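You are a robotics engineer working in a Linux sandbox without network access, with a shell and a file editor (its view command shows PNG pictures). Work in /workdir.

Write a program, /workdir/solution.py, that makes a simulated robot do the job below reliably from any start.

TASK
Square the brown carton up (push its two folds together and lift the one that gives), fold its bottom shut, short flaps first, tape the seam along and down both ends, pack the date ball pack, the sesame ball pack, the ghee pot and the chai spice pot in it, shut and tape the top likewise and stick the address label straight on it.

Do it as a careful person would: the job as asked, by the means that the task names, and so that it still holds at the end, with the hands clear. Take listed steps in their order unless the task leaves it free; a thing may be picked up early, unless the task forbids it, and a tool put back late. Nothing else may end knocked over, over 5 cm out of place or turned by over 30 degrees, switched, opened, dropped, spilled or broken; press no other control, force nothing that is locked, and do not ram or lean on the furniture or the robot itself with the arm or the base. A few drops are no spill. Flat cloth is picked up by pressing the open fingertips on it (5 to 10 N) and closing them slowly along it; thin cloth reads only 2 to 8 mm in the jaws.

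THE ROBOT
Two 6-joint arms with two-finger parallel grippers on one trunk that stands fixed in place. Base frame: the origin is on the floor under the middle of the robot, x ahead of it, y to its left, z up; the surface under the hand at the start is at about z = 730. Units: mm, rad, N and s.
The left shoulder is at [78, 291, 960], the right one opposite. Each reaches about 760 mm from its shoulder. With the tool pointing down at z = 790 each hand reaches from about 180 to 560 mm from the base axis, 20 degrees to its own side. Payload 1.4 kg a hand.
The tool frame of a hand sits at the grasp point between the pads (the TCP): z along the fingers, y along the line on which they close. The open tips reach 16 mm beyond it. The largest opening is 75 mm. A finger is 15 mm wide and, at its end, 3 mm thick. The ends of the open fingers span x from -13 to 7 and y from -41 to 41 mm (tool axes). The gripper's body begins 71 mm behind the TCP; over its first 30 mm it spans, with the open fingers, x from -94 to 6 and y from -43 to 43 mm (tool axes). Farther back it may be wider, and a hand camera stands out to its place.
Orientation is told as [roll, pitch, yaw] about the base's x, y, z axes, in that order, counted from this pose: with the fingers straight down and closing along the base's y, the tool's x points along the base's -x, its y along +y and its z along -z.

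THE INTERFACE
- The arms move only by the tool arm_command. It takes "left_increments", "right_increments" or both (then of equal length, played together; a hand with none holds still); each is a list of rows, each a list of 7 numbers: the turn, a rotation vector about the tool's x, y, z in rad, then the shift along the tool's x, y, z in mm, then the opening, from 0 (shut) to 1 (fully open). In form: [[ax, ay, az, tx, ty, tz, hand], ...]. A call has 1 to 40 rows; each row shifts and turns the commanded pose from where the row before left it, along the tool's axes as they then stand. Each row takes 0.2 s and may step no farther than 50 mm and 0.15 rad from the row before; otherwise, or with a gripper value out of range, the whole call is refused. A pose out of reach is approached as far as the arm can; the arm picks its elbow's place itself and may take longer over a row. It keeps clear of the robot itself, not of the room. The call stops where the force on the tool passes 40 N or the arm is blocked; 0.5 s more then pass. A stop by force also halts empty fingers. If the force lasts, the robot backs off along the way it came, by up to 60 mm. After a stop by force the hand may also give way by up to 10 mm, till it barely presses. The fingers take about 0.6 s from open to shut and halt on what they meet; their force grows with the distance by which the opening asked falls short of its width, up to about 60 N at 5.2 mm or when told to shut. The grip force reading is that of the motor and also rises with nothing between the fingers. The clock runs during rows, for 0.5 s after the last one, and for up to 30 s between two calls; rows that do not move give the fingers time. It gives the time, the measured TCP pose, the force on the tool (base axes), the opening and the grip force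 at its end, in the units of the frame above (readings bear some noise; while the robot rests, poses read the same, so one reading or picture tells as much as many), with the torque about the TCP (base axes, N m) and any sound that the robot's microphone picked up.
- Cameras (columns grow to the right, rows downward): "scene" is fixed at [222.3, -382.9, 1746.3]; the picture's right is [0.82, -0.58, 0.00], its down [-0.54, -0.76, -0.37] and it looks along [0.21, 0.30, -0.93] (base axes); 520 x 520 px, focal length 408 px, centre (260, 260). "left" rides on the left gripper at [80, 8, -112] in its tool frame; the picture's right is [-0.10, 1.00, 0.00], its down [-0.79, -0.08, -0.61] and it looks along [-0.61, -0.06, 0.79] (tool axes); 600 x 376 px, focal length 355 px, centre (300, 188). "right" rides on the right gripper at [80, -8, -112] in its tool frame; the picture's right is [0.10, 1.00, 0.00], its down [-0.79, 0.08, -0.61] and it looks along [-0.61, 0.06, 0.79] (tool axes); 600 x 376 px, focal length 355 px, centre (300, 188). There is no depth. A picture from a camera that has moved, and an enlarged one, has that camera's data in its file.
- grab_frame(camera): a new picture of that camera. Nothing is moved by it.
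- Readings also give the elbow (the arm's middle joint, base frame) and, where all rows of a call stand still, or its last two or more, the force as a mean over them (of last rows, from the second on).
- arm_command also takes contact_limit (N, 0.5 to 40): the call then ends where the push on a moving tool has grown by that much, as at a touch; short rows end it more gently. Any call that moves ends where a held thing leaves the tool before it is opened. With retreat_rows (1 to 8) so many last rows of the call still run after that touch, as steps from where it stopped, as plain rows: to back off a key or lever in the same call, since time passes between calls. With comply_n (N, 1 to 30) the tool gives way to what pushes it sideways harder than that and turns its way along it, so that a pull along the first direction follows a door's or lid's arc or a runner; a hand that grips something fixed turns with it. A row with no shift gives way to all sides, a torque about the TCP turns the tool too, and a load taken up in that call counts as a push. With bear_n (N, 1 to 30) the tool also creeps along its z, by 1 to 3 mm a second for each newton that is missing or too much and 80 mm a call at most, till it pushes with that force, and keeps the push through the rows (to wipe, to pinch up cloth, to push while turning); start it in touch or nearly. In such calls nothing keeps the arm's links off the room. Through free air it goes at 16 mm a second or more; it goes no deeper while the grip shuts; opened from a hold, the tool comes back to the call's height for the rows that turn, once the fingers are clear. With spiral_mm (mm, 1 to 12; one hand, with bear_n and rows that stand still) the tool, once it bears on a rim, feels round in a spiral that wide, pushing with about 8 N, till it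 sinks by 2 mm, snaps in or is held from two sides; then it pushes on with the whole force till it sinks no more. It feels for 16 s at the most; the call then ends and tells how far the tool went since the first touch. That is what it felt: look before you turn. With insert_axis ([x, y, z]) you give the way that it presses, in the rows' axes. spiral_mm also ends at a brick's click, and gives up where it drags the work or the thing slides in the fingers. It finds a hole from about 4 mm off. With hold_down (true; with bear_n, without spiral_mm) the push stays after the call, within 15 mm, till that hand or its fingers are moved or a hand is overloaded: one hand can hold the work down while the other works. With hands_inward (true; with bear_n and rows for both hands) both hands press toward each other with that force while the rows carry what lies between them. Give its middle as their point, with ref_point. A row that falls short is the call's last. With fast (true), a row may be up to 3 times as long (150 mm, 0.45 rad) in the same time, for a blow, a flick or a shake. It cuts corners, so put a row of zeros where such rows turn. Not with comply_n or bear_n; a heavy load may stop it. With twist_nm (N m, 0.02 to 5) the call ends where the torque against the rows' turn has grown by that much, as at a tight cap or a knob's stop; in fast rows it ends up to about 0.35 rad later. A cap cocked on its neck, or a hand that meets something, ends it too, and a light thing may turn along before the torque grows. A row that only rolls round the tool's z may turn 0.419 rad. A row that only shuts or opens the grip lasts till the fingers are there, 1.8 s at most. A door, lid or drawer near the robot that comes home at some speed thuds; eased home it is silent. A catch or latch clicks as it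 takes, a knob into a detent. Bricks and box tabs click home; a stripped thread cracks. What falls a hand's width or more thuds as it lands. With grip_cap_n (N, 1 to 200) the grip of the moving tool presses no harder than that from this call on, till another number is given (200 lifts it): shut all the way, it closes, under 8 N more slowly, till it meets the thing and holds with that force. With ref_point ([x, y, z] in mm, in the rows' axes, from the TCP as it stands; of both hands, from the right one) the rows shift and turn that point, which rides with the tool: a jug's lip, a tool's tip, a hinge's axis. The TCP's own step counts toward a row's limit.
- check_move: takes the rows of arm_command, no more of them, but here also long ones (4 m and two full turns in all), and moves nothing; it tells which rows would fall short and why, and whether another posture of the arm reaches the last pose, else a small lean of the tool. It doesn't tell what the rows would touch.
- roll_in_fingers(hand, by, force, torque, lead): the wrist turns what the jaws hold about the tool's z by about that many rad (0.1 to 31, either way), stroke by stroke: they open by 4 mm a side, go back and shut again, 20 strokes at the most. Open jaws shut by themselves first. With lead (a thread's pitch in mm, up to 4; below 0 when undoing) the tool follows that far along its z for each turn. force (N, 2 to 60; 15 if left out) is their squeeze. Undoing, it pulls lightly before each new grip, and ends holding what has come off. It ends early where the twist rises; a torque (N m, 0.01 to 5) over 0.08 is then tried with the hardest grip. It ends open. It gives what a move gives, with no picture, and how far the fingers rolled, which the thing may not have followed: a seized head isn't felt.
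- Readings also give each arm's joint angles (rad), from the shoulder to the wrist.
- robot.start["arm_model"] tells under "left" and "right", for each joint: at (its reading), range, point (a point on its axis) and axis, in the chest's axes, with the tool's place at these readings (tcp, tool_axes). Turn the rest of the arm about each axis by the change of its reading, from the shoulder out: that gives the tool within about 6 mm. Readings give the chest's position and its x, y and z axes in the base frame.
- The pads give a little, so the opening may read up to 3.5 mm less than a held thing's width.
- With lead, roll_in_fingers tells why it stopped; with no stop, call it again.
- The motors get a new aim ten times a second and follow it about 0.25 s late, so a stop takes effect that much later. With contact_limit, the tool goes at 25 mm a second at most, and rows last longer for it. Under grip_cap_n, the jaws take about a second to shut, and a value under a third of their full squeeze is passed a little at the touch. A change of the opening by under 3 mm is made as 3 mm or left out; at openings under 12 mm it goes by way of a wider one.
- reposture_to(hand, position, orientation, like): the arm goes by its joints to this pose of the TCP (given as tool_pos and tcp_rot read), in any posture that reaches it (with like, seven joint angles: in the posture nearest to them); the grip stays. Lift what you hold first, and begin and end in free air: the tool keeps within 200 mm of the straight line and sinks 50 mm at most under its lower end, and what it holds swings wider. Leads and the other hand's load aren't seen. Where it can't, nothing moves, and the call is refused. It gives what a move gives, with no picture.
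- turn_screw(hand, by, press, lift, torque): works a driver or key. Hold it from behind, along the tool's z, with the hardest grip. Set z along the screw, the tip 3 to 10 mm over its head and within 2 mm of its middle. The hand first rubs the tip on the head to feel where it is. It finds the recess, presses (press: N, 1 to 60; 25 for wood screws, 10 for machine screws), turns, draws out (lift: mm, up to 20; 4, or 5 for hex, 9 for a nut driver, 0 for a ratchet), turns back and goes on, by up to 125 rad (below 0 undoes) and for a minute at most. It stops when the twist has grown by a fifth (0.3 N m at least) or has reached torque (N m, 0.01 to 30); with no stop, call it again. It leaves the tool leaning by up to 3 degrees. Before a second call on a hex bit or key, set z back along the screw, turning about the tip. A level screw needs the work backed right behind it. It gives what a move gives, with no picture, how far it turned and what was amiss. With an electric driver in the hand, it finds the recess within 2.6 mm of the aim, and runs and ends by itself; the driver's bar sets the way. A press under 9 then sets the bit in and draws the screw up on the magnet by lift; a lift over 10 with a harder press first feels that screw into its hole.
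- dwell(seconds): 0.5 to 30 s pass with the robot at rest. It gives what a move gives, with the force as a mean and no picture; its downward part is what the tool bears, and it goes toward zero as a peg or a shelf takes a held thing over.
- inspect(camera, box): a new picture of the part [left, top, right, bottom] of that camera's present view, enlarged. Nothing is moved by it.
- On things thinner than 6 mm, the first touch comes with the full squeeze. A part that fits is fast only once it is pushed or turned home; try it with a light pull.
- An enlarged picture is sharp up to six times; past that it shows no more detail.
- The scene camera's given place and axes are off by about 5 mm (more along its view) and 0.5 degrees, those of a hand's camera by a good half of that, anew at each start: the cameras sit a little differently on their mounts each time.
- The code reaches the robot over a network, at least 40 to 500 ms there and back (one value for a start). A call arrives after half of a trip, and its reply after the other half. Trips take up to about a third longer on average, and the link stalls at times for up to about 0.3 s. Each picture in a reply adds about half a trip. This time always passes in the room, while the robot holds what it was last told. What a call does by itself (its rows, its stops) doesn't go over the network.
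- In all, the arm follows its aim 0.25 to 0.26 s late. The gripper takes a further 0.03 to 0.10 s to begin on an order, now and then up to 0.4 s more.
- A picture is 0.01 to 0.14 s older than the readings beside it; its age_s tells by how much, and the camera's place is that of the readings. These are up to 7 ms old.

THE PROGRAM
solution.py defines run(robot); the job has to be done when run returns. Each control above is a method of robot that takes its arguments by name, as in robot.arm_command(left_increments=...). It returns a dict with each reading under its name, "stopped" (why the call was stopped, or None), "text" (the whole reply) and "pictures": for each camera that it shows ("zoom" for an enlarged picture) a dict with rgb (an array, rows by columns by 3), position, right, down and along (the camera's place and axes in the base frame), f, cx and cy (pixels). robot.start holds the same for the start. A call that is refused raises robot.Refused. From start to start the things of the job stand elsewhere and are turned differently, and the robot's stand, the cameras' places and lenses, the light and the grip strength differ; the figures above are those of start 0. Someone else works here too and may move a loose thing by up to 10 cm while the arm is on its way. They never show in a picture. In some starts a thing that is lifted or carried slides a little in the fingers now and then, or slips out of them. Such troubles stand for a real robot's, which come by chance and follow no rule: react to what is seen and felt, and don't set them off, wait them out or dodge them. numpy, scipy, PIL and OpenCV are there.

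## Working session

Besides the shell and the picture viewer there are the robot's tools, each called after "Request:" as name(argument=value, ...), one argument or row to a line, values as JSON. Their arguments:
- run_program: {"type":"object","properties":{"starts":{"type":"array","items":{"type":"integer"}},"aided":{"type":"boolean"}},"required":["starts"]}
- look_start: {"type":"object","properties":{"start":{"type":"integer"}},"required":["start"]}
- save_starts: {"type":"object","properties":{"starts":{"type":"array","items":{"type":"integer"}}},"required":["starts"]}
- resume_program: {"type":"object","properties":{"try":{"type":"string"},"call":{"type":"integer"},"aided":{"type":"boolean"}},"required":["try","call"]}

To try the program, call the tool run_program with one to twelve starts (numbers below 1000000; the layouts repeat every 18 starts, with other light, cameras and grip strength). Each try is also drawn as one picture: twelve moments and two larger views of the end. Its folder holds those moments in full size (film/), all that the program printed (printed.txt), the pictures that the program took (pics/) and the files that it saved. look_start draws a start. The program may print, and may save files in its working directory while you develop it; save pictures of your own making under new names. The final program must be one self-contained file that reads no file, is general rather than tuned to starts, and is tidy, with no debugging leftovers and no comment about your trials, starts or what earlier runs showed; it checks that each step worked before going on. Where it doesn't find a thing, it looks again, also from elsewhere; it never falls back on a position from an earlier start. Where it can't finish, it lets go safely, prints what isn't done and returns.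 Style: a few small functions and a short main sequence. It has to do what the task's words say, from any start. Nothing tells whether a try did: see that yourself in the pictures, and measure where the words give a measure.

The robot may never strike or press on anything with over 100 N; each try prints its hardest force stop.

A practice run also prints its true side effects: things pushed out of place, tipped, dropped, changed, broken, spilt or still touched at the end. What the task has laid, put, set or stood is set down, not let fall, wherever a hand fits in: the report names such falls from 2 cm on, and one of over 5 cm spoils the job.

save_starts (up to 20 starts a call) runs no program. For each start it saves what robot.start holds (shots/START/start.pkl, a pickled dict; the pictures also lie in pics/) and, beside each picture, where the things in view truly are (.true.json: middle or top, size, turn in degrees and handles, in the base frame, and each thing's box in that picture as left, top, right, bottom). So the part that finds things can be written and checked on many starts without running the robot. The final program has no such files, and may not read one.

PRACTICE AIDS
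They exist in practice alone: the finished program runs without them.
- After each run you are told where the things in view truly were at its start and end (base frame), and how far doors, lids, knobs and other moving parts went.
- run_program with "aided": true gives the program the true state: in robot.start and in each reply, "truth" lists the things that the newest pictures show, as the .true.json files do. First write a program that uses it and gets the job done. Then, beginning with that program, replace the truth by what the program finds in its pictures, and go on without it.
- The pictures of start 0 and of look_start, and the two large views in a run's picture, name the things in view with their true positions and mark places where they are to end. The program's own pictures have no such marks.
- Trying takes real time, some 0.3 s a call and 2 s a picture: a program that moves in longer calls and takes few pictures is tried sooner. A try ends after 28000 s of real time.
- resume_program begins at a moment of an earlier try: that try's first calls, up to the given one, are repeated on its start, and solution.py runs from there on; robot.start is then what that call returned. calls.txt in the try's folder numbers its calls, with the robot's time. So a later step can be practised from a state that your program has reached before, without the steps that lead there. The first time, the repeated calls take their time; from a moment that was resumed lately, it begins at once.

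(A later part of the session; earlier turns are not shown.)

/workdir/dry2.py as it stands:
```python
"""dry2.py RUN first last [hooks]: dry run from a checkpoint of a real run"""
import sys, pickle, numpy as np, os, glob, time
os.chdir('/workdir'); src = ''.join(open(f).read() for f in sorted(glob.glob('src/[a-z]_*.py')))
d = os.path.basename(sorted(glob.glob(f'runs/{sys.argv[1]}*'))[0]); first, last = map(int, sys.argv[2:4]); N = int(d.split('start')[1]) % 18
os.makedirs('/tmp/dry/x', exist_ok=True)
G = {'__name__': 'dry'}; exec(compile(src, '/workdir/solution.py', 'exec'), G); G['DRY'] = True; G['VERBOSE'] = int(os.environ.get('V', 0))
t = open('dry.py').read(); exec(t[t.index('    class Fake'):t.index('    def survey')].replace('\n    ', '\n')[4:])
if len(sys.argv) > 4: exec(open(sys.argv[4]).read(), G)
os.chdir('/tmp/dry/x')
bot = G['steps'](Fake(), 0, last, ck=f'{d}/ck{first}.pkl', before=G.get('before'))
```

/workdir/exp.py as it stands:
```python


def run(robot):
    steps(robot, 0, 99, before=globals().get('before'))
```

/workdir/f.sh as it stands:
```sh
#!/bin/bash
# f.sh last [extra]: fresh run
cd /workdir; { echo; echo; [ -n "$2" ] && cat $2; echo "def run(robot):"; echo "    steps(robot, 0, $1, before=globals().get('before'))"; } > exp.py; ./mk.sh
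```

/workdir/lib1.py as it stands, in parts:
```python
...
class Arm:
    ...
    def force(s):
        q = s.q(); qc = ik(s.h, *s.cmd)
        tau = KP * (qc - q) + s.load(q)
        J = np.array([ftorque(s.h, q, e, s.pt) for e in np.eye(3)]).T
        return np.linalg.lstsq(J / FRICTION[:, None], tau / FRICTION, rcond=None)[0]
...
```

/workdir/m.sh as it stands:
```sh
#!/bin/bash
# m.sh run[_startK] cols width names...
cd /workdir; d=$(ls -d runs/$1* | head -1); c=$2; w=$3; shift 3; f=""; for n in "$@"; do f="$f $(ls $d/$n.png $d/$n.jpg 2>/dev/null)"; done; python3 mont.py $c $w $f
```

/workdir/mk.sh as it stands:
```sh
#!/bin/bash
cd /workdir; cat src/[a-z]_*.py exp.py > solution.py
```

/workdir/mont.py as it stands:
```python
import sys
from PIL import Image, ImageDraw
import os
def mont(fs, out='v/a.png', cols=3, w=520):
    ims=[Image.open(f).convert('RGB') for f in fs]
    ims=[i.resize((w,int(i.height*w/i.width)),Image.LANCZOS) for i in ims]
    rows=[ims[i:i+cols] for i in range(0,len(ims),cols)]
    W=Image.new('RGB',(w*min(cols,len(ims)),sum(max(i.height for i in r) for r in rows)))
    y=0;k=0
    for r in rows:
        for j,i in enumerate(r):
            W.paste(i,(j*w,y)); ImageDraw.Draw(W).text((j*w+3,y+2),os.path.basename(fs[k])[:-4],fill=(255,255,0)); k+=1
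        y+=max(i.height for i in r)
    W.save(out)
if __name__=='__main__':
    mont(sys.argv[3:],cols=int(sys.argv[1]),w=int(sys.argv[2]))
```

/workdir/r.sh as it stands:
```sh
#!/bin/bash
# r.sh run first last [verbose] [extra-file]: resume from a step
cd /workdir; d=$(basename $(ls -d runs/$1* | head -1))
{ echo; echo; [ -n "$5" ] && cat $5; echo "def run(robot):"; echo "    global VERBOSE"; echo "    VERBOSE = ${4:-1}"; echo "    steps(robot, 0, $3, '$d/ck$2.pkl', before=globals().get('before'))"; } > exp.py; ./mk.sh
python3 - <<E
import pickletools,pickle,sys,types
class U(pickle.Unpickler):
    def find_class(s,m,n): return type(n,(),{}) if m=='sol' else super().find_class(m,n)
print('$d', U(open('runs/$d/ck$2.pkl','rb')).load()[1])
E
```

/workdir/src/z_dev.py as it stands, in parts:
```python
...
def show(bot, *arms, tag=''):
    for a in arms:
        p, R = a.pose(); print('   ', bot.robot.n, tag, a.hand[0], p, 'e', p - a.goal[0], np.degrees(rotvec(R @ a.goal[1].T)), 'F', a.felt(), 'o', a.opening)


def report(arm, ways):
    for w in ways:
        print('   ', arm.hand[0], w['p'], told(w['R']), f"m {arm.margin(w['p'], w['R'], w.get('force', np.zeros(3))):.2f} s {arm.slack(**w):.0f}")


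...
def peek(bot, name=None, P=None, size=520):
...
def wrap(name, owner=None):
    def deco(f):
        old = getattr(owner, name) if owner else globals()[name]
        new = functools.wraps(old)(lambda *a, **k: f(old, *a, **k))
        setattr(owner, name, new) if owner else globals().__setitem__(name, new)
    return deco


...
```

```bash
cd /workdir
for s in 6 13; do echo "== $s"; cut -c1-170 runs/076_start$s/log.txt | head -44; done
```

```text
== 6
  see 3 leafle sure 3.4 [ 552 -320  730    3] moved [  52 -190    0    3]
  see 4 label sure 2.8 [624  -1 805  20] moved [124 129   0  20] true-seen [10 -9  0] 0
  see 5 date b sure 1.7 [440 238 761 -13] moved [-60 368   0 -13] true-seen [15 -8  0] 1
  see 6 sesame sure 3.0 [426 154 761 -13] moved [-74 284   0 -13] true-seen [11 -8  0] 1
  cal [30, 21] rms 0.63
      [-0.5  0.6  0.4 -0.9 -1.5  1. ] [-5.5  1.2  1.6] [-0.  -1.1]
      [-0.1  0.4 -0.1 -0.3 -0.5 -1.5] [-5.4 -0.1 -2.2] [ 0.  -1.1]
  see 71 leafle sure 3.4 [ 558 -325  730    3] moved [ 6 -6  0  0]
  see 72 label sure 3.1 [631 -10 805  20] moved [ 6 -9  0  0] true-seen [4 0 0] -0
  see 73 date b sure 2.2 [450 228 761 -12] moved [ 10 -10   0   0] true-seen [6 1 0] 0
  see 74 sesame sure 2.8 [432 145 761 -12] moved [  6 -10   0   1] true-seen [5 1 0] 0
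  see 75 carton sure 2.9 [ 360 -245  740   10] moved [-60 -15   0  10]
  see 76 tape g sure 3.1 [ 368 -524  759    6] moved [-52  26   0   6]
  see 77 board sure 3.5 [428 129 736 -12] moved [-12 -57   0 -12] true-seen [6 2 0] -0
  see 78 ghee p sure 4.3 [369  61 763   0] moved [ -72 -125    0    0] true-seen [4 1 0] -12
  see 79 chai s sure 3.3 [457  43 761   0] moved [  16 -143    0    0] true-seen [5 0 0] -12
#0 find the things @0 t179 cpu 27 m 0.15 s 999 g 25 
  T 80 s0 [('', ([350.0, -172.0, 732.0], -81.0))]
  see 87 carton sure 2.1 [ 360 -244  740   10] moved [1 0 0 0]
  T 87  [('', ([350.0, -172.0, 732.0], -81.0)), ('left', 2.0)]
  see 125 carton sure 0.7 [ 298 -180  809   87] moved [-58  38   0 -13] NOT FOUND
  see 126 carton sure 1.1 [ 297 -302  809   99] moved [-59 -84   0  -1]
#1 square the carton @80 t280 cpu 6 m 0.18 s -2r[ 395 -440  748] g 53 
#2 choose @127 t280 cpu 1 m 9.00 s 999 g 999 
  see 134 carton sure 0.8 [ 267 -346  809  100] moved [-30 -44   0   1] NOT FOUND
  T 134  c[ 360 -243  728] d[ 49 -72 -81] r[20 17 -1] w2.0 up[0 -0 0 0] dn[0 ? ? ?]
  see 137 carton sure 1.1 [ 297 -302  809   99] moved [0 0 0 0]
  see 144 carton sure 0.6 [ 328 -327  809  101] moved [ 30 -24   0   2] NOT FOUND
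  T 144  c[ 360 -243  728] d[ 49 -72 -81] r[20 17 -1] w2.0 up[0 -0 0 0] dn[0 ? ? ?]
  see 147 carton sure 1.1 [ 297 -302  809   99] moved [0 0 0 0]
  see 154 carton sure 0.8 [ 267 -346  809  100] moved [-30 -44   0   1] NOT FOUND
  T 154  c[ 360 -243  728] d[ 49 -72 -81] r[20 17 -1] w2.0 up[0 -0 0 0] dn[0 ? ? ?]
  see 157 carton sure 1.2 [ 297 -302  809   99] moved [0 0 0 0]
  see 164 carton sure 0.9 [ 267 -346  809  100] moved [-30 -44   0   1] NOT FOUND
  T 164  c[ 360 -243  728] d[ 49 -72 -81] r[20 17 -1] w2.0 up[0 -0 0 0] dn[0 ? ? ?]
  see 167 carton sure 1.1 [ 297 -302  809   99] moved [0 0 0 0]
  FAILED the carton does not stay in its place ['lay_ready:1153', 'drag:1145', 'lead:1123', 'approach:862'] step 3
    167  l [282.8 403.7 971.3] e [0.8 0.1 1.3] [-0.2 -0.2  0.1] F [-0.1  0.1 -1. ] o 0.0
    167  r [ -35.1 -529.2  967.2] e [-3.3 -2.1 -2.8] [-0.4 -0.4  0.4] F [0.1 0.2 1.9] o 0.0
#3 lay ready @127 t394 cpu 34 m 0.18 s 999 g 44 
== 13
  see 3 leafle sure 3.6 [ 656 -344  730    3] moved [ 156 -214    0    3]
  see 4 label sure 3.0 [635 -46 805  -6] moved [135  84   0  -6] true-seen [13 13  0] -1
  see 5 date b sure 2.2 [472 262 761 -13] moved [-28 392   0 -13] true-seen [18 20  0] -2
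  see 6 sesame sure 2.8 [451 183 761 -15] moved [-49 313   0 -15] true-seen [16 17  0] 0
  cal [14, 20] rms 0.45
      [ 0.2  0.3 -0.1  1.1  2.6  2.3] [-2.7 -2.7 -0.9] [-0.  -0.8]
      [-0.3 -0.1 -0.  -0.2 -1.9 -0.3] [-5.7 -0.7 -2.4] [-0.  -0.7]
  see 71 leafle sure 3.5 [ 664 -334  730    3] moved [ 8 11  0  0]
  see 72 label sure 3.0 [642 -29 805  -7] moved [ 8 17  0 -1] true-seen [ 6 -4  0] 0
  see 73 date b sure 2.5 [482 285 761 -15] moved [10 22  0 -1] true-seen [ 8 -3  0] -0
  see 74 sesame sure 3.1 [461 205 761 -15] moved [10 22  0  0] true-seen [ 6 -5  0] -0
  see 75 carton sure 2.7 [ 470 -226  740   26] moved [50  4  0 26]
  see 76 tape g sure 3.0 [ 444 -500  759   -2] moved [24 50  0 -2]
  see 77 board sure 3.7 [456 186 736 -15] moved [-15 -58   0 -15] true-seen [ 8 -1  0] -0
  see 78 ghee p sure 4.1 [393 122 763   0] moved [ -79 -123    0    0] true-seen [ 6 -3  0] -15
  see 79 chai s sure 3.6 [480  99 761   0] moved [   9 -146    0    0] true-seen [ 6 -3  0] -15
#0 find the things @0 t190 cpu 27 m 0.15 s 999 g 28 
  T 80 s0 [('', ([442.0, -160.0, 732.0], -64.0))]
  see 87 carton sure 2.1 [ 468 -224  740   27] moved [-1  1  0  0]
  T 87  [('', ([442.0, -160.0, 732.0], -64.0)), ('left', 2.0)]
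  see 123 carton sure 0.8 [ 434 -195  809  102] moved [-25  10   0 -14] NOT FOUND
  see 124 carton sure 1.0 [ 381 -201  809  103] moved [-78   4   0 -14]
#1 square the carton @80 t299 cpu 6 m 0.18 s 6 g 52 
#2 choose @125 t299 cpu 1 m 9.00 s 999 g 999 
  see 132 carton sure 0.8 [ 447 -200  809  103] moved [66  0  0  0] NOT FOUND
  T 132  c[ 428 -115  750] d[ 73 -65 -59] r[18 -8  5] w2.0 up[0 -0 0 0] dn[0 ? 0 ?]
  see 135 carton sure 1.0 [ 395 -326  809  103] moved [  14 -125    0    0]
  see 142 carton sure 0.6 [ 460 -313  809  103] moved [65 13  0  0] NOT FOUND
  T 142  c[ 431 -133  724] d[180 -77 -85] r[23 24 -7] w2.0 up[0 -0 0 0] dn[? ? ? 0]
  see 145 carton sure 1.0 [ 380 -201  809  104] moved [-16 125   0   1]
  see 152 carton sure 0.7 [ 433 -192  809  103] moved [54  9  0 -1] NOT FOUND
  T 152  c[ 428 -115  750] d[ 72 -67 -59] r[18 -8  4] w2.0 up[0 -0 0 0] dn[0 ? 0 ?]
  see 155 carton sure 1.0 [ 381 -203  809  104] moved [ 1 -2  0  0]
  see 162 carton sure 0.6 [ 461 -186  809  103] moved [80 17  0  0] NOT FOUND
  T 162  c[ 428 -115  750] d[ 74 -66 -59] r[18 -8  4] w2.0 up[0 -0 0 0] dn[0 ? 0 ?]
  see 165 carton sure 1.0 [ 380 -202  809  104] moved [0 0 0 0] NOT FOUND
  see 168 carton sure 0.9 [ 445 -191  809  102] moved [64 12  0 -1] NOT FOUND
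  see 171 carton sure 1.0 [ 444 -191  809  103] moved [63 12  0 -1] NOT FOUND
  T 171  c[ 440 -143  761] d[ 45 -71 -48] r[47 14 -5] w2.0 up[? -0 0 0] dn[? -0 ? 0]
  see 174 carton sure 0.8 [ 469 -316  809  102] moved [  88 -113    0   -1] NOT FOUND
  T 174  c[ 432 -144  761] d[ 45 -64 -48] r[48  8  3] w2.0 up[? -0 ? 0] dn[? -0 0 0]
  see 177 carton sure 0.7 [ 412 -328  809  103] moved [  31 -125    0    0] NOT FOUND
  T 177  c[ 434 -133  733] d[ 56 -68 -76] r[23 10 -5] w2.0 up[0 -0 0 0] dn[? -0 ? 0]
  see 181 carton sure 0.8 [ 337 -110  809  102] moved [-44  93   0  -1] NOT FOUND
```

```bash
cd /workdir && for s in 0 2; do echo "== $s"; cut -c1-170 runs/076_start$s/log.txt | sed -n '5,60p'; done
```

```text
== 0
  cal [13, 18] rms 0.53
      [ 0.9  0.5 -0.7 -2.5  2.3  2.2] [-12.5   4.4   2.1] [ 0.1 -0.8]
      [-0.4  0.4  0.6  0.5 -1.3 -1.1] [ 5.5 -0.5  1.7] [ 0.3 -0.8]
  see 69 leafle sure 3.5 [ 641 -338  730    4] moved [ 4  8  0 -1]
  see 70 label sure 2.7 [696 -14 805  17] moved [ 5  6  0 -1] true-seen [-2 -1  0] 1
  see 71 date b sure 2.5 [560 229 761 -75] moved [6 8 0 0] true-seen [-2 -2  0] 0
  see 72 sesame sure 3.2 [477 208 761 -75] moved [4 7 0 1] true-seen [-1 -3  0] 0
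  see 73 carton sure 2.9 [ 404 -188  740   -1] moved [-16  42   0  -1]
  see 74 tape g sure 2.4 [ 428 -601  759   -4] moved [  8 -51   0  -4]
  see 75 board sure 2.8 [464 204 736 -75] moved [-54 -14   0 -75] true-seen [-3 -3  0] 0
  see 76 ghee p sure 4.3 [373 227 763   0] moved [-146    9    0    0] true-seen [ 0 -3  0] 15
  see 77 chai s sure 3.5 [395 140 761   0] moved [-123  -78    0    0] true-seen [ 1 -3  0] 15
#0 find the things @0 t196 cpu 27 m 0.16 s 999 g 19 
  T 78 s0 []
  see 85 carton sure 2.3 [ 408 -187  740    0] moved [4 1 0 1]
  T 85  [('', ([407.0, -113.0, 732.0], -91.0)), ('left', 2.0)]
  see 123 carton sure 1.6 [ 399 -152  809   89] moved [-9 -9  0 -1]
#1 square the carton @78 t295 cpu 5 m 0.16 s 32 g 57 
#2 choose @124 t295 cpu 1 m 9.00 s 999 g 999 
  see 131 carton sure 1.4 [ 403 -151  809   90] moved [4 1 0 1]
  T 131  c[ 401 -149  809] d[2 2 0] r[1 0 0] w86.8 up[0 -0 ? 0] dn[0 -0 ? 0]
  see 144 carton sure 1.9 [ 416 -116  809  108] moved [  6 -16   0  -1]
#3 lay ready @124 t339 cpu 8 m 0.16 s 11 g 40 
  see 153 carton sure 1.9 [ 415 -117  809  109] moved [0 0 0 0]
  T 153  c[ 416 -113  809] d[ 3 -2  0] r[1 0 0] w86.8 up[0 -0 0 0] dn[? -0 ? 0]
#4 crease left @145 t407 cpu 5 m 0.16 s -3l[330 -81 789] g 25 
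  see 185 carton sure 1.3 [ 420 -116  809  108] moved [5 2 0 0]
  T 185  c[ 416 -114  808] d[ 3  3 -1] r[1 0 0] w86.2 up[41 -0 0 0] dn[0 ? ? 0]
#5 crease right @178 t466 cpu 6 m 0.16 s 0 g 24 
  see 218 carton sure 1.3 [ 417 -118  809  109] moved [-3 -3  0  0]
  T 218  c[ 416 -115  809] d[4 0 0] r[1 0 0] w86.5 up[24 1 0 -1] dn[0 0 ? ?]
  see 236 carton sure 1.5 [ 420 -100  856  150] moved [-30   0   0  14]
#6 stand up @211 t522 cpu 11 m 0.16 s 6 g 32 
  see 242 tape g sure 1.5 [ 429 -600  759   -5] moved [ 0  1  0 -1]
#7 turn gun @237 t556 cpu 3 m 0.24 s 999 g 48 
  T 257 s7 c[ 433 -102  856] d[-13  -5   0] r[ 0  0 -5] w75.7 up[? 1 -4 ?] dn[? 0 1 ?]
  see 264 carton sure 0.9 [406 -72 856 158] moved [-14  28   0   8] NOT FOUND
  T 264  c[422 -79 856] d[  8 -20   0] r[0 0 4] w77.1 up[24 2 -3 -1] dn[0 0 ? ?]
  see 268 carton sure 1.7 [406 -71 856 158] moved [-14  29   0   8]
  T 268  c[419 -84 854] d[-17   7  -2] r[ 1  2 -6] w77.1 up[24 ? ? -1] dn[? ? ? ?]
  see 277 carton sure 1.0 [388 -34 856 165] moved [-18  36   0   7]
  T 277  c[406 -41 856] d[-19   2   0] r[ 0  0 -3] w77.2 up[24 2 -3 -1] dn[0 0 ? ?]
  see 284 carton sure 1.1 [388  22 856 160] moved [ 0 56  0 -5]
  T 284  c[380  -4 856] d[-2 26  0] r[0 0 8] w77.2 up[25 2 -3 -1] dn[0 0 ? ?]
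  see 291 carton sure 0.9 [358  10 856 175] moved [-30 -12   0  15] NOT FOUND
  T 291  c[374  10 856] d[ 9 16  0] r[ 0  0 12] w77.9 up[25 1 -3 -1] dn[0 0 ? ?]
  see 294 carton sure 2.0 [358  14 856 175] moved [-29  -8   0  15]
  T 294  c[376   7 856] d[-18   5   0] r[-1  0 -4] w78.0 up[25 1 ? -1] dn[0 ? ? 1]
  FAILED the carton does not stay in its place ['fold_short_flaps:1257', 'approach:862'] step 8
    294  l [288.7 395.5 981.6] e [ 6.6 -8.1 11.6] [ -3.9 -12.   -0.5] F [-6.1  2.4 -8.7] o 0.0
    294  r [ -31.3 -527.4  970.6] e [ 0.4 -0.2  0.6] [-1.5 -0.8  0.6] F [-0.4  0.8 -0.1] o 0.0
#8 fold the short flaps @257 t692 cpu 46 m 0.16 s 999 g 12 
  T 295 s8 c[376   7 856] d[-18   5   0] r[-1  0 -4] w78.0 up[25 1 ? -1] dn[0 ? ? 1]
== 2
  cal [28, 24] rms 0.61
      [ 0.4 -0.   0.4 -1.6  1.4  1.6] [-2.5  1.9  2.9] [-0.1 -0.6]
      [-0.1  0.7 -0.   0.2 -0.2 -0.2] [3.4 1.5 1.7] [-0.1 -1. ]
  see 71 leafle sure 3.4 [ 618 -328  730    0] moved [11 -6  0  0]
  see 72 label sure 2.9 [596 -18 805   0] moved [ 8 -4  0 -1] true-seen [-2 -2  0] -0
  see 73 date b sure 1.7 [315 107 761  -4] moved [ 4 -4  0  0] true-seen [-1 -2  0] -0
  see 74 sesame sure 3.0 [321 192 761  -4] moved [ 2 -2  0  0] true-seen [-2 -2  0] -0
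  see 75 carton sure 2.9 [ 380 -219  740    0] moved [-40  11   0   0]
  see 76 tape g sure 2.5 [ 392 -555  759    0] moved [-28  -5   0   0]
  see 77 board sure 3.8 [321 207 736  -4] moved [ 3 58  0 -4] true-seen [-1 -2  0] -0
  see 78 ghee p sure 4.1 [372 283 763   0] moved [ 54 134   0   0] true-seen [-2 -1  0] -4
  see 79 chai s sure 3.4 [281 290 761   0] moved [-37 141   0   0] true-seen [-1 -2  0] -4
#0 find the things @0 t192 cpu 28 m 0.07 s 999 g 30 
  T 80 s0 [('', ([380.0, -145.0, 732.0], -90.0))]
  see 87 carton sure 2.2 [ 384 -218  740    0] moved [4 0 0 0]
  T 87  [('', ([380.0, -145.0, 732.0], -90.0)), ('left', 2.0)]
  see 124 carton sure 2.1 [ 374 -188  809   90] moved [ -9 -16   0   0]
#1 square the carton @80 t290 cpu 5 m 0.18 s 32 g 71 
#2 choose @125 t290 cpu 1 m 9.00 s 999 g 999 
  see 132 carton sure 1.7 [ 375 -189  809   90] moved [ 0 -1  0 -1]
  T 132  c[ 373 -184  808] d[ 5  2 -1] r[1 0 1] w85.6 up[0 0 0 ?] dn[1 -0 0 0]
  see 145 carton sure 2.2 [ 398 -139  809  108] moved [  8 -29   0  -1]
#3 lay ready @125 t335 cpu 8 m 0.18 s 10 g 36 
  see 154 carton sure 2.0 [ 400 -138  809  108] moved [2 1 0 0]
  T 154  c[ 395 -136  809] d[3 4 0] r[1 0 0] w85.6 up[0 0 0 0] dn[1 -0 ? 0]
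#4 crease left @146 t402 cpu 5 m 0.06 s -6l[ 316 -101  789] g 25 
  see 187 carton sure 1.5 [ 400 -136  809  106] moved [ 0  2  0 -2]
  T 187  c[ 399 -134  808] d[ 2  2 -1] r[1 0 1] w86.4 up[44 0 0 0] dn[1 ? ? 0]
  !! 195 stopped in row 2 (left hand): the force on the tool passed its limit at 40 N (the readings are from after the stop); the commanded pose is now the mea
#5 crease right @180 t463 cpu 6 m 0.18 s 0 g 28 
  see 221 carton sure 1.8 [ 398 -126  809  106] moved [-3 10  0  0]
  T 221  c[ 397 -129  809] d[-3  2  0] r[-1  0  0] w92.5 up[24 1 0 -1] dn[1 -0 ? ?]
  see 232 carton sure 0.8 [ 441 -112  856  105] moved [ -9  18   0 -29] NOT FOUND
  see 233 carton sure 1.0 [ 443 -122  856  105] moved [ -7   8   0 -29] NOT FOUND
  see 237 carton sure 0.7 [ 350 -140  856  105] moved [-100  -10    0  -29] NOT FOUND
  T 237  c[ 400 -127  809] d[ 36  34 -47] r[-45  78 -23] w92.5 up[1 ? 0 ?] dn[24 1 -1 0]
  see 240 carton sure 0.6 [ 498 -104  856  109] moved [ 48  26   0 -25] NOT FOUND
  T 240  c[ 400 -127  808] d[ 37  34 -48] r[-46  79 -23] w92.5 up[? -0 0 ?] dn[24 1 -1 0]
  see 243 carton sure 0.8 [ 443 -122  856  105] moved [ -7   8   0 -29] NOT FOUND
  T 243  c[ 400 -128  808] d[ 37  35 -48] r[ 44 -79 -21] w92.5 up[? 1 ? -1] dn[? -0 0 0]
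  see 247 carton sure 0.8 [ 350 -140  856  105] moved [-100  -10    0  -29] NOT FOUND
  T 247  c[ 400 -127  808] d[ 37  34 -48] r[-46  78 -24] w92.5 up[? -0 0 ?] dn[? 1 -1 ?]
  see 251 carton sure 0.8 [ 444 -122  856  106] moved [ -6   8   0 -28] NOT FOUND
  T 251  c[ 400 -128  810] d[ 37  35 -46] r[ 44 -79 -22] w92.5 up[24 ? ? -1] dn[1 ? 0 0]
  FAILED the carton is not to be seen ['stand_up:1167', 'locate:847'] step 6
    251  l [291.  404.3 974.6] e [9.  0.7 4.6] [ 0.4  2.9 -0.6] F [ 1.  -0.4 -5.6] o 0.0
    251  r [ 465.8   57.2 1022. ] e [-1.6  0.5  2. ] [0.3 0.1 0.3] F [ 0.4 -0.3 -0.3] o 74.9
#6 stand up @214 t568 cpu 26 m 0.16 s 2 g 14 
  T 252 s6 c[ 400 -128  810] d[ 37  35 -46] r[ 44 -79 -22] w92.5 up[24 ? ? -1] dn[1 ? 0 0]
```

```bash
cd /workdir && ls runs/076_start0/film runs/076_start2/film; grep -n "" runs/076_start2/calls.txt | sed -n '185,216p' | cut -c1-150; python3 mont.py 4 400 runs/076_start0/s4.png runs/076_start0/s5.png runs/076_start2/s4.png runs/076_start2/s5.png runs/076_start0/fit185.jpg runs/076_start2/fit187.jpg runs/076_start6/s1.png runs/076_start13/s1.png
```

```text
runs/076_start0/film:
00_0s.png
01_29s.png
02_63s.png
03_98s.png
04_128s.png
05_171s.png
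06_219s.png
07_276s.png
08_349s.png
09_461s.png
10_572s.png
11_694s.png

runs/076_start2/film:
00_0s.png
01_35s.png
02_58s.png
03_85s.png
04_117s.png
05_156s.png
06_190s.png
07_243s.png
08_306s.png
09_383s.png
10_458s.png
11_571s.png
185:185 417.0 s inspect
186:186 417.2 s grab_frame
187:187 417.4 s grab_frame
188:188 421.9 s arm_command
189:189 422.8 s arm_command
190:190 423.7 s arm_command
191:191 425.9 s arm_command
192:192 428.2 s arm_command
193:193 429.9 s arm_command
194:194 431.0 s arm_command
195:195 432.4 s arm_command
196:196 435.1 s arm_command
197:197 436.1 s arm_command
198:198 437.2 s arm_command
199:199 438.3 s arm_command
200:200 439.2 s arm_command
201:201 440.1 s arm_command
202:202 441.1 s arm_command
203:203 442.0 s arm_command
204:204 443.1 s arm_command
205:205 444.0 s arm_command
206:206 444.9 s arm_command
207:207 445.9 s arm_command
208:208 446.8 s arm_command
209:209 449.1 s arm_command
210:210 451.6 s arm_command
211:211 453.1 s arm_command
212:212 458.2 s arm_command
213:213 462.9 s arm_command
214:214 463.1 s inspect
215:215 475.0 s arm_command
216:216 479.9 s arm_command
```

View /workdir/v/a.png

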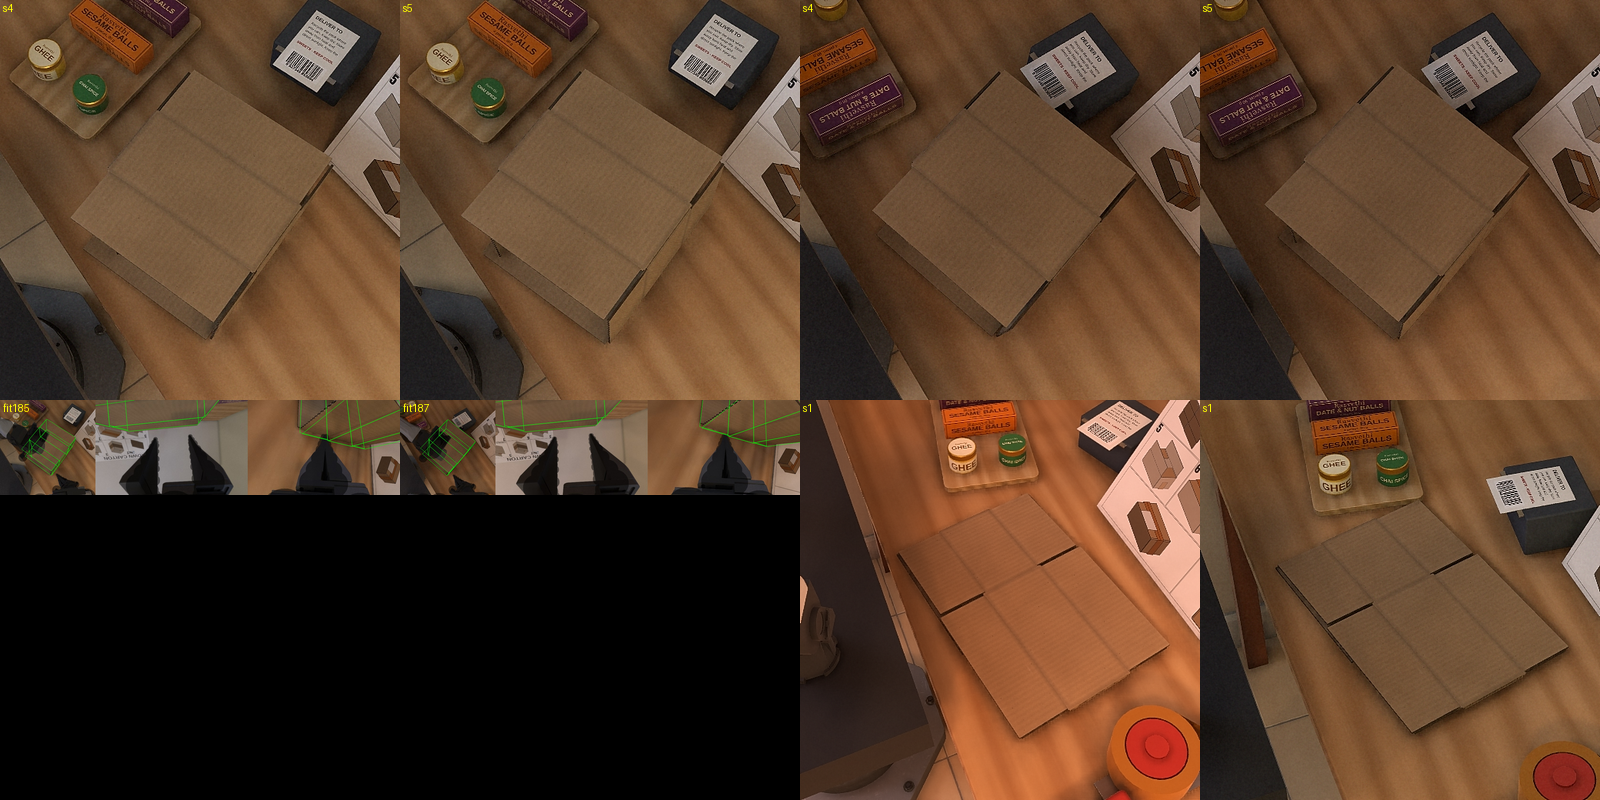

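```bash
cd /workdir && cat > /tmp/each.py <<'E'
@wrap('move', Bot)
def _(old, bot, plans, *a, **k):
    r = old(bot, plans, *a, **k)
    if any(arm.force.any() for arm in bot.arms): show(bot, *plans); peek(bot, f'm{bot.robot.n}', size=400)
    return r
E
./r.sh 076_start2 5 5 1 /tmp/each.py
```

```text
076_start2 180
```

Request:
resume_program(
  try="076_start2",
  call=180,
  aided=true,
)

```text
start 2: the program ran to its end; ended at 470 s after 55 calls; force stops 0; side effects: none; picture: runs/077_start2/film.png
truly, at the start (base frame, mm): brown carton middle [380.0, -145.0, 732.0], turned -90.0 degrees; date ball pack middle [314.0, 105.0, 761.0], turned 176.0 degrees; brown carton inside top [335.0, -145.0, 808.0], turned -90.0 degrees; sesame ball pack middle [319.0, 190.0, 761.0], turned 176.0 degrees; ghee pot middle [370.0, 282.0, 763.0], turned 176.0 degrees; chai spice pot middle [280.0, 288.0, 761.0], turned 176.0 degrees; address label middle [594.0, -20.0, 805.0], turned -90.0 degrees; order board middle [320.0, 205.0, 736.0], turned 176.0 degrees; brown carton left bottom flap middle [295.0, -110.0, 738.0], turned to 0.0 degrees (shut 90.0, open 0.0); brown carton front bottom flap middle [291.0, -145.0, 732.0], turned to 0.0 degrees (shut 90.0, open 0.0); brown carton left wall middle [380.0, -110.0, 738.0], turned to 2.0 degrees (shut 90.0, open 0.0); brown carton left top flap middle [465.0, -110.0, 738.0], turned to 0.0 degrees (shut 90.0, open 0.0); brown carton back bottom flap middle [291.0, -295.0, 741.0], turned to 0.0 degrees (shut 90.0, open 0.0); brown carton front top flap middle [469.0, -145.0, 732.0], turned to 0.0 degrees (shut 90.0, open 0.0); brown carton back wall middle [380.0, -295.0, 741.0], turned to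 178.0 degrees (shut 90.0, open 0.0); label feeder middle [620.0, -20.0, 767.0], turned -90.0 degrees
truly, at the end (base frame, mm): brown carton middle [398.0, -133.0, 732.0], turned -73.0 degrees; date ball pack middle [314.0, 105.0, 761.0], turned 176.0 degrees; sesame ball pack middle [319.0, 190.0, 761.0], turned 176.0 degrees; ghee pot middle [370.0, 282.0, 763.0], turned 176.0 degrees; chai spice pot middle [280.0, 288.0, 761.0], turned 176.0 degrees; address label middle [594.0, -20.0, 805.0], turned -90.0 degrees; order board middle [320.0, 205.0, 736.0], turned 176.0 degrees
truly, parts that move: brown carton left bottom flap turns from 90 (shut) to 0 (open) degrees: 0 at the start, 0 to 80.6 on the way, 23.8 at the end; brown carton front bottom flap turns from 90 (shut) to 0 (open) degrees: 0 at the start, 0 to 0.2 on the way, 0.2 at the end; brown carton left wall turns from 90 (shut) to 0 (open) degrees: 2 at the start, 2 to 135 on the way, 92.6 at the end; brown carton left top flap turns from 90 (shut) to 0 (open) degrees: 0 at the start, 0 to 0.7 on the way, 0.6 at the end; brown carton back bottom flap turns from 90 (shut) to 0 (open) degrees: 0 at the start, -7.5 to 0 on the way, -1.4 at the end; brown carton front top flap turns from 90 (shut) to 0 (open) degrees: 0 at the start, 0 to 0.1 on the way, 0.1 at the end; brown carton back wall turns from 90 (shut) to 0 (open) degrees: 178 at the start, 45 to 178 on the way, 87.5 at the end; brown carton back top flap turns from 90 (shut) to 0 (open) degrees: 0 at the start, 0 to 0 on the way, 0 at the end
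END 6 @ 235
```

```bash
cd /workdir && cut -c1-150 runs/077*/log.txt
```

```text
  see 187 carton sure 1.5 [ 400 -136  809  106] moved [ 0  2  0 -1]
  T 187  c[ 399 -134  808] d[ 2  1 -1] r[1 0 0] w86.4 up[44 0 0 0] dn[1 ? ? 0]
    191  l [391.2 -94.2 897. ] e [ 3.4 -1.3  9. ] [-0.  -1.1 -0.4] F [  1.   -0.4 -10.5] o 52.8
  T 192 m191 c[ 399 -134  808] d[ 2  1 -1] r[1 0 0] w86.3 up[44 0 0 0] dn[1 ? ? 0]
    193  l [389.  -92.5 897.1] e [1.3 0.3 9.1] [ 0.1 -0.8  0.2] F [  0.7  -0.3 -10.9] o 52.8
  T 194 m193 c[ 399 -134  808] d[ 2  1 -1] r[1 0 0] w86.3 up[44 0 0 0] dn[1 ? ? 0]
    195  l [388.4 -91.4 897. ] e [0.6 1.4 9. ] [ 0.2 -0.2  0.3] F [  0.2  -0.3 -21.2] o 52.8
  T 196 m195 c[ 399 -134  808] d[ 2  1 -1] r[1 0 0] w86.3 up[44 0 -0 0] dn[1 ? ? 0]
    197  r [ 330.4 -273.7  788.4] e [-4.1  2.7 -0.6] [0.8 1.2 0.6] F [-0.2  1.6  0.2] o 0.0
    197  l [ 389.2 -100.9  898.1] e [-0.3 -2.3 10.1] [-0.1 -0.2 -0.6] F [  0.8  -1.3 -21.8] o 52.8
  T 198 m197 c[ 399 -134  808] d[ 2  1 -1] r[1 0 0] w86.3 up[44 4 -0 0] dn[1 ? ? 0]
    199  r [ 332.7 -274.2  789.4] e [-1.9  2.2  0.4] [0.5 0.8 0.1] F [-0.4  0.7  0.4] o 0.0
    199  l [ 388.9 -100.6  897.2] e [-0.6 -2.   9.2] [ 0.1 -0.  -0.2] F [  0.8  -1.2 -21.8] o 52.8
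  T 200 m199 c[ 399 -134  808] d[ 2  1 -1] r[1 0 0] w86.3 up[44 3 0 0] dn[1 ? ? 0]
    201  r [ 333.1 -266.3  789.9] e [ 1.5 -1.   0.9] [ 0.1 -0.5 -0.2] F [-0.2  4.2 -0.3] o 0.0
    201  l [ 390.  -100.2  898.2] e [ 0.5 -1.7 10.2] [-0.4  0.1 -0.1] F [  1.1  -2.1 -21.7] o 52.8
  T 202 m201 c[ 399 -134  808] d[ 2  1 -1] r[1 0 0] w86.4 up[44 11 0 0] dn[1 ? ? 0]
    203  r [ 333.9 -248.1  791.4] e [2.7 5.6 2.4] [1.1 0.3 0.2] F [-0.7 -1.2  1.5] o 0.0
    203  l [373.7 -95.8 855.9] e [-15.8   2.8 -32.1] [ 1.2  6.1 -0.4] F [ -1.6   0.1 -13.8] o 52.8
  T 204 m203 c[381 -80 781] d[ 60   3 -28] r[-15   0   2] w135.0 up[12 1 0 -8] dn[? 0 ? 0]
    205  r [ 331.2 -251.4  791.8] e [0.1 2.3 2.8] [ 0.9 -0.1 -0.2] F [-0.7 -0.6  0.7] o 0.0
    205  l [ 379.7 -101.3  856.1] e [ -9.8  -2.7 -31.9] [-0.9  3.2 -0.5] F [  0.3   0.4 -13.5] o 52.8
  T 206 m205 c[381 -80 781] d[ 60   3 -28] r[-15   0   2] w135.0 up[12 1 0 -7] dn[? 0 ? 0]
    207  r [ 330.3 -251.7  790.6] e [-0.8  2.1  1.6] [ 0.6  0.1 -0.2] F [-1.1 -1.4  0.9] o 0.0
    207  l [387.3 -98.  856. ] e [ -2.2   0.6 -32. ] [-0.1  1.  -0.3] F [  0.3   0.4 -12.9] o 52.8
  T 208 m207 c[381 -80 781] d[ 60   3 -28] r[-15   0   2] w135.0 up[12 1 0 -7] dn[? 0 ? 0]
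    209  r [ 336.7 -244.3  788.2] e [ 3.7 -1.9 -0.8] [-0.3 -0.7 -0. ] F [-0.2 -0.9  0.8] o 0.0
    209  l [387.6 -98.7 856.3] e [ -1.9  -0.1 -31.7] [-0.1  0.3 -0.1] F [  0.5   0.7 -13.2] o 52.8
  T 210 m209 c[381 -80 781] d[ 60   3 -28] r[-15   0   2] w135.0 up[12 1 0 -7] dn[? 0 ? 0]
    211  r [ 333.6 -242.9  789.4] e [ 0.6 -0.6  0.4] [-0.3 -0.3 -0.4] F [-1.1 -1.1  1.3] o 0.0
    211  l [389.1 -97.2 855.8] e [ -0.3   1.4 -32.2] [0.1 0.3 0.1] F [  0.4   0.6 -12.8] o 52.8
  T 212 m211 c[381 -80 781] d[ 60   3 -28] r[-15   0   2] w135.0 up[12 1 0 -7] dn[? 0 ? 0]
    213  r [ 341.8 -234.1  789.3] e [ 4.6 -2.4  0.3] [-0.3 -1.3 -0.3] F [-0.8 -0.5  0.9] o 0.0
    213  l [390.9 -97.5 855.4] e [  1.4   1.1 -32.6] [ 0.4 -0.1  0.2] F [  0.    0.6 -12.7] o 52.8
  T 214 m213 c[381 -80 781] d[ 60   3 -28] r[-15   0   2] w135.0 up[12 1 0 -7] dn[? 0 ? 0]
    215  r [ 339.7 -231.3  789.4] e [2.5 0.4 0.4] [-0.2 -0.7 -0.2] F [-2.1 -2.3  1.9] o 0.0
    215  l [391.8 -97.7 856.6] e [  2.3   0.9 -31.4] [-0.  -0.3  0.2] F [ -0.3   0.4 -12.7] o 52.8
  T 216 m215 c[381 -80 781] d[ 60   3 -28] r[-15   0   2] w135.0 up[12 1 0 -7] dn[? 0 ? 0]
    217  r [ 346.2 -224.1  788.4] e [ 2.6 -2.1 -0.6] [-0.1 -0.7 -0.4] F [-1.5 -1.4  1.2] o 0.0
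    217  l [390.3 -97.  856. ] e [  0.8   1.6 -32. ] [ 0.2 -0.2  0.1] F [ -0.7   0.7 -12.6] o 52.8
  T 218 m217 c[381 -80 781] d[ 60   3 -28] r[-15   0   2] w135.0 up[12 1 0 -7] dn[? 0 ? 0]
    219  r [ 356.6 -216.8  789.6] e [ 4.8 -2.9  0.6] [-0.5 -1.  -0.3] F [-1.1 -1.   0.8] o 0.0
    219  l [389.2 -97.3 855.7] e [ -0.2   1.3 -32.3] [ 0.3 -0.1 -0.1] F [ -0.8   1.  -12.8] o 52.8
  T 220 m219 c[381 -80 781] d[ 60   3 -28] r[-15   0   2] w135.0 up[12 1 0 -7] dn[? 0 ? 0]
    221  r [ 355.2 -214.9  790.3] e [ 3.5 -1.   1.3] [-0.5 -1.   0.2] F [-0.9 -1.1  1. ] o 0.0
    221  l [389.2 -97.3 855.9] e [ -0.3   1.3 -32.1] [ 0.3 -0.1  0. ] F [ -0.8   0.9 -13. ] o 52.8
  T 222 m221 c[381 -80 781] d[ 60   3 -28] r[-15   0   2] w135.0 up[12 1 0 -7] dn[? 0 ? 0]
    223  r [ 354.8 -216.3  789.9] e [ 3.  -2.4  0.9] [-0.4 -0.7 -0.1] F [-0.6  0.4  0.4] o 0.0
    223  l [389.6 -98.1 855.8] e [  0.2   0.5 -32.2] [ 0.3 -0.1  0. ] F [ -0.7   0.7 -13.1] o 52.8
  T 224 m223 c[381 -80 781] d[ 60   3 -28] r[-15   0   2] w135.0 up[12 1 0 -7] dn[? 0 ? 0]
    225  r [ 352.  -213.6  789.3] e [0.2 0.3 0.3] [-0.1 -0.2  0.1] F [-0.9 -0.4  0.8] o 0.0
    225  l [389.5 -98.  856.2] e [  0.1   0.6 -31.8] [ 0.3 -0.   0.1] F [ -0.6   0.5 -13.3] o 52.8
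  T 226 m225 c[381 -80 781] d[ 60   3 -28] r[-15   0   2] w135.0 up[12 1 0 -7] dn[? 0 ? 0]
    227  r [ 350.4 -213.8  788.1] e [-1.4  0.1 -0.9] [-0.1  0.2 -0.5] F [-1.3 -0.7  0.6] o 0.0
  T 228 m227 c[381 -80 781] d[ 60   3 -28] r[-15   0   2] w135.0 up[11 1 0 -7] dn[? 0 ? 0]
    229  r [ 340.7 -297.3  789.5] e [ 0.2 -0.8  0.5] [ 0.  -0.4 -0.6] F [-0.6  0.8 -0.2] o 0.0
  T 230 m229 c[381 -80 781] d[ 60   3 -28] r[-15   0   2] w135.0 up[11 1 0 -7] dn[? 0 ? 0]
#5 crease right @180 t470 cpu 9 m 0.18 s 0 g 24 
END 6 @ 235
```

```bash
cd /workdir; ./m.sh 077 3 520 m195 m201 m203; cat > /tmp/h1.py <<'E'
@wrap('approach')
def _(old, bot, thing, plan):
    r = old(bot, thing, plan)
    for arm, ways in r.items(): report(arm, ways[-1:])
    return r
E
for r in 076_start2 076_start0 076_start7 076_start12; do V=-1 OMP_NUM_THREADS=1 python3 dry2.py $r 4 5 /tmp/h1.py; done; grep -h "T .*dn" runs/076_start{7,12}/log.txt | head -30 | cut -c1-120
```

```text
    r [ 411.1 -181.9  888. ] tilt 6 az 15 yaw 15 m 0.53 s 3
    l [ 313.5 -101.8  789. ] tilt 63 az -82 yaw -169 m 0.33 s -3
    l [383.9 -96.1 888. ] tilt 54 az 15 yaw 15 m 0.51 s 0
    r [ 350.4 -217.9  789. ] tilt 56 az 81 yaw -44 m 0.36 s 6
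END 6 @ 188
    r [ 429.8 -159.2  888. ] tilt 6 az 15 yaw 15 m 0.49 s 3
    l [330.9 -80.5 789. ] tilt 56 az -70 yaw -163 m 0.20 s -3
    l [401.2 -73.8 888. ] tilt 54 az 15 yaw 15 m 0.55 s 0
    r [ 369.6 -196.1  789. ] tilt 63 az 82 yaw -38 m 0.27 s 6
END 6 @ 186
    r [ 416.8 -158.8  888. ] tilt 12 az 15 yaw 15 m 0.51 s 2
    l [325.6 -71.4 789. ] tilt 63 az -82 yaw -169 m 0.35 s 0
    l [396.2 -71.2 888. ] tilt 30 az 15 yaw 15 m 0.39 s 0
    r [ 353.4 -190.   789. ] tilt 56 az 70 yaw -45 m 0.38 s 6
END 6 @ 189
    r [ 426.4 -142.3  888. ] tilt 6 az 15 yaw 15 m 0.45 s 3
    l [328.2 -62.8 789. ] tilt 56 az -70 yaw -163 m 0.21 s -3
    l [398.6 -56.7 888. ] tilt 30 az 15 yaw 15 m 0.36 s 0
    r [ 365.9 -178.7  789. ] tilt 56 az 81 yaw -44 m 0.36 s 6
END 6 @ 191
  T 131  c[ 376 -145  809] d[-5  0  0] r[1 0 1] w87.9 up[0 -0 0 0] dn[1 -0 ? 0]
  T 155  c[ 406 -117  809] d[-3  3  0] r[ 1  0 -1] w87.9 up[0 -0 0 0] dn[? -0 ? 0]
  T 184  c[ 406 -118  808] d[-2  5 -1] r[ 1  0 -1] w86.9 up[42 -0 0 0] dn[1 ? ? 0]
  T 213  c[ 413 -118  809] d[-4  3  0] r[1 1 2] w84.8 up[40 35 -1 -1] dn[1 -0 1 ?]
  T 247 s7 c[ 439 -110  856] d[6 6 0] r[ 0  0 -4] w83.4 up[? 35 -2 ?] dn[? -0 1 ?]
  T 254  c[ 438 -113  856] d[5 9 0] r[ 0  0 -2] w83.4 up[40 35 -2 -2] dn[1 -0 ? ?]
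  T 293 s8 c[ 445 -118  856] d[-3  8  0] r[ 0  0 -1] w87.4 up[59 94 -1 -2] dn[1 -0 ? ?]
  T 302  c[ 445 -118  856] d[-5  7  0] r[0 0 0] w87.4 up[59 94 -1 -2] dn[1 ? ? 1]
  T 345 s10 c[ 452 -117  856] d[-9  1  0] r[0 0 0] w87.4 up[107 94 91 1] dn[1 ? -4 5]
  T 368 s11 c[ 445 -123  856] d[-9 10  0] r[0 0 1] w87.4 up[89 94 53 48] dn[1 ? 2 -0]
  T 388  c[ 445 -123  856] d[-2  5  0] r[0 0 0] w87.4 up[89 94 53 48] dn[1 ? ? ?]
  T 484  c[ 456 -105  856] d[-6  6  0] r[ 0  0 -1] w87.5 up[90 94 ? 90] dn[1 -0 ? ?]
  T 532 s18 c[ 455 -100  782] d[-3  9  0] r[ 0  0 -1] w87.5 up[1 -0 0 1] dn[? 90 90 ?]
  T 561 s19 c[458 -97 782] d[-3  5  0] r[ 0  0 -1] w87.5 up[1 -0 0 0] dn[? 90 ? 90]
  T 596 s20 c[448 -83 782] d[14  2  0] r[ 0  0 -2] w87.5 up[1 -1 0 0] dn[? 90 90 90]
  T 626 s21 c[448 -83 782] d[13  2  0] r[ 0  0 -2] w87.5 up[1 -1 0 0] dn[90 ? 90 ?]
  T 656 s22 c[448 -83 782] d[13  1  0] r[ 0  0 -2] w87.5 up[1 -1 0 0] dn[90 ? 90 90]
  T 664  c[448 -83 782] d[0 6 0] r[0 0 0] w87.5 up[1 -1 0 0] dn[90 90 ? ?]
  T 671  c[448 -83 782] d[-6  8  0] r[0 0 1] w87.5 up[1 -1 0 0] dn[90 90 ? ?]
  T 711 s23 c[448 -83 782] d[-6  7  0] r[0 0 1] w87.5 up[62 98 0 0] dn[90 90 ? ?]
  T 720  c[449 -82 782] d[-4  5  0] r[1 0 0] w87.5 up[62 98 0 0] dn[90 ? ? 90]
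  T 761 s25 c[451 -85 782] d[-8  6  0] r[ 0  0 -1] w87.6 up[96 98 90 1] dn[90 ? 90 90]
  T 786 s26 c[447 -86 782] d[-5 10  0] r[0 0 2] w87.6 up[89 98 53 47] dn[90 ? 90 90]
  T 808  c[447 -85 782] d[-2  3  0] r[1 0 0] w87.6 up[89 98 53 47] dn[90 ? ? 90]
  T 929 s31 c[447 -87 782] d[-5  5  0] r[0 0 1] w87.6 up[? 97 90 ?] dn[? 90 90 ?]
  T 134  c[ 496 -168  809] d[-8 -2  0] r[1 0 0] w87.7 up[0 -0 0 0] dn[0 -0 ? 0]
  T 157  c[ 414 -108  809] d[-4  0  0] r[1 0 0] w87.7 up[0 -0 0 0] dn[0 -0 ? 0]
  T 188  c[ 415 -109  808] d[-8  2 -1] r[1 0 0] w86.7 up[41 -0 0 -0] dn[0 ? ? 0]
  T 214  c[ 416 -110  809] d[-2  1  0] r[1 1 0] w85.5 up[41 36 -1 -1] dn[0 -0 0 0]
  T 255 s7 c[ 450 -114  856] d[-7 -7  0] r[0 0 4] w83.3 up[41 36 -3 ?] dn[? -0 2 ?]
```

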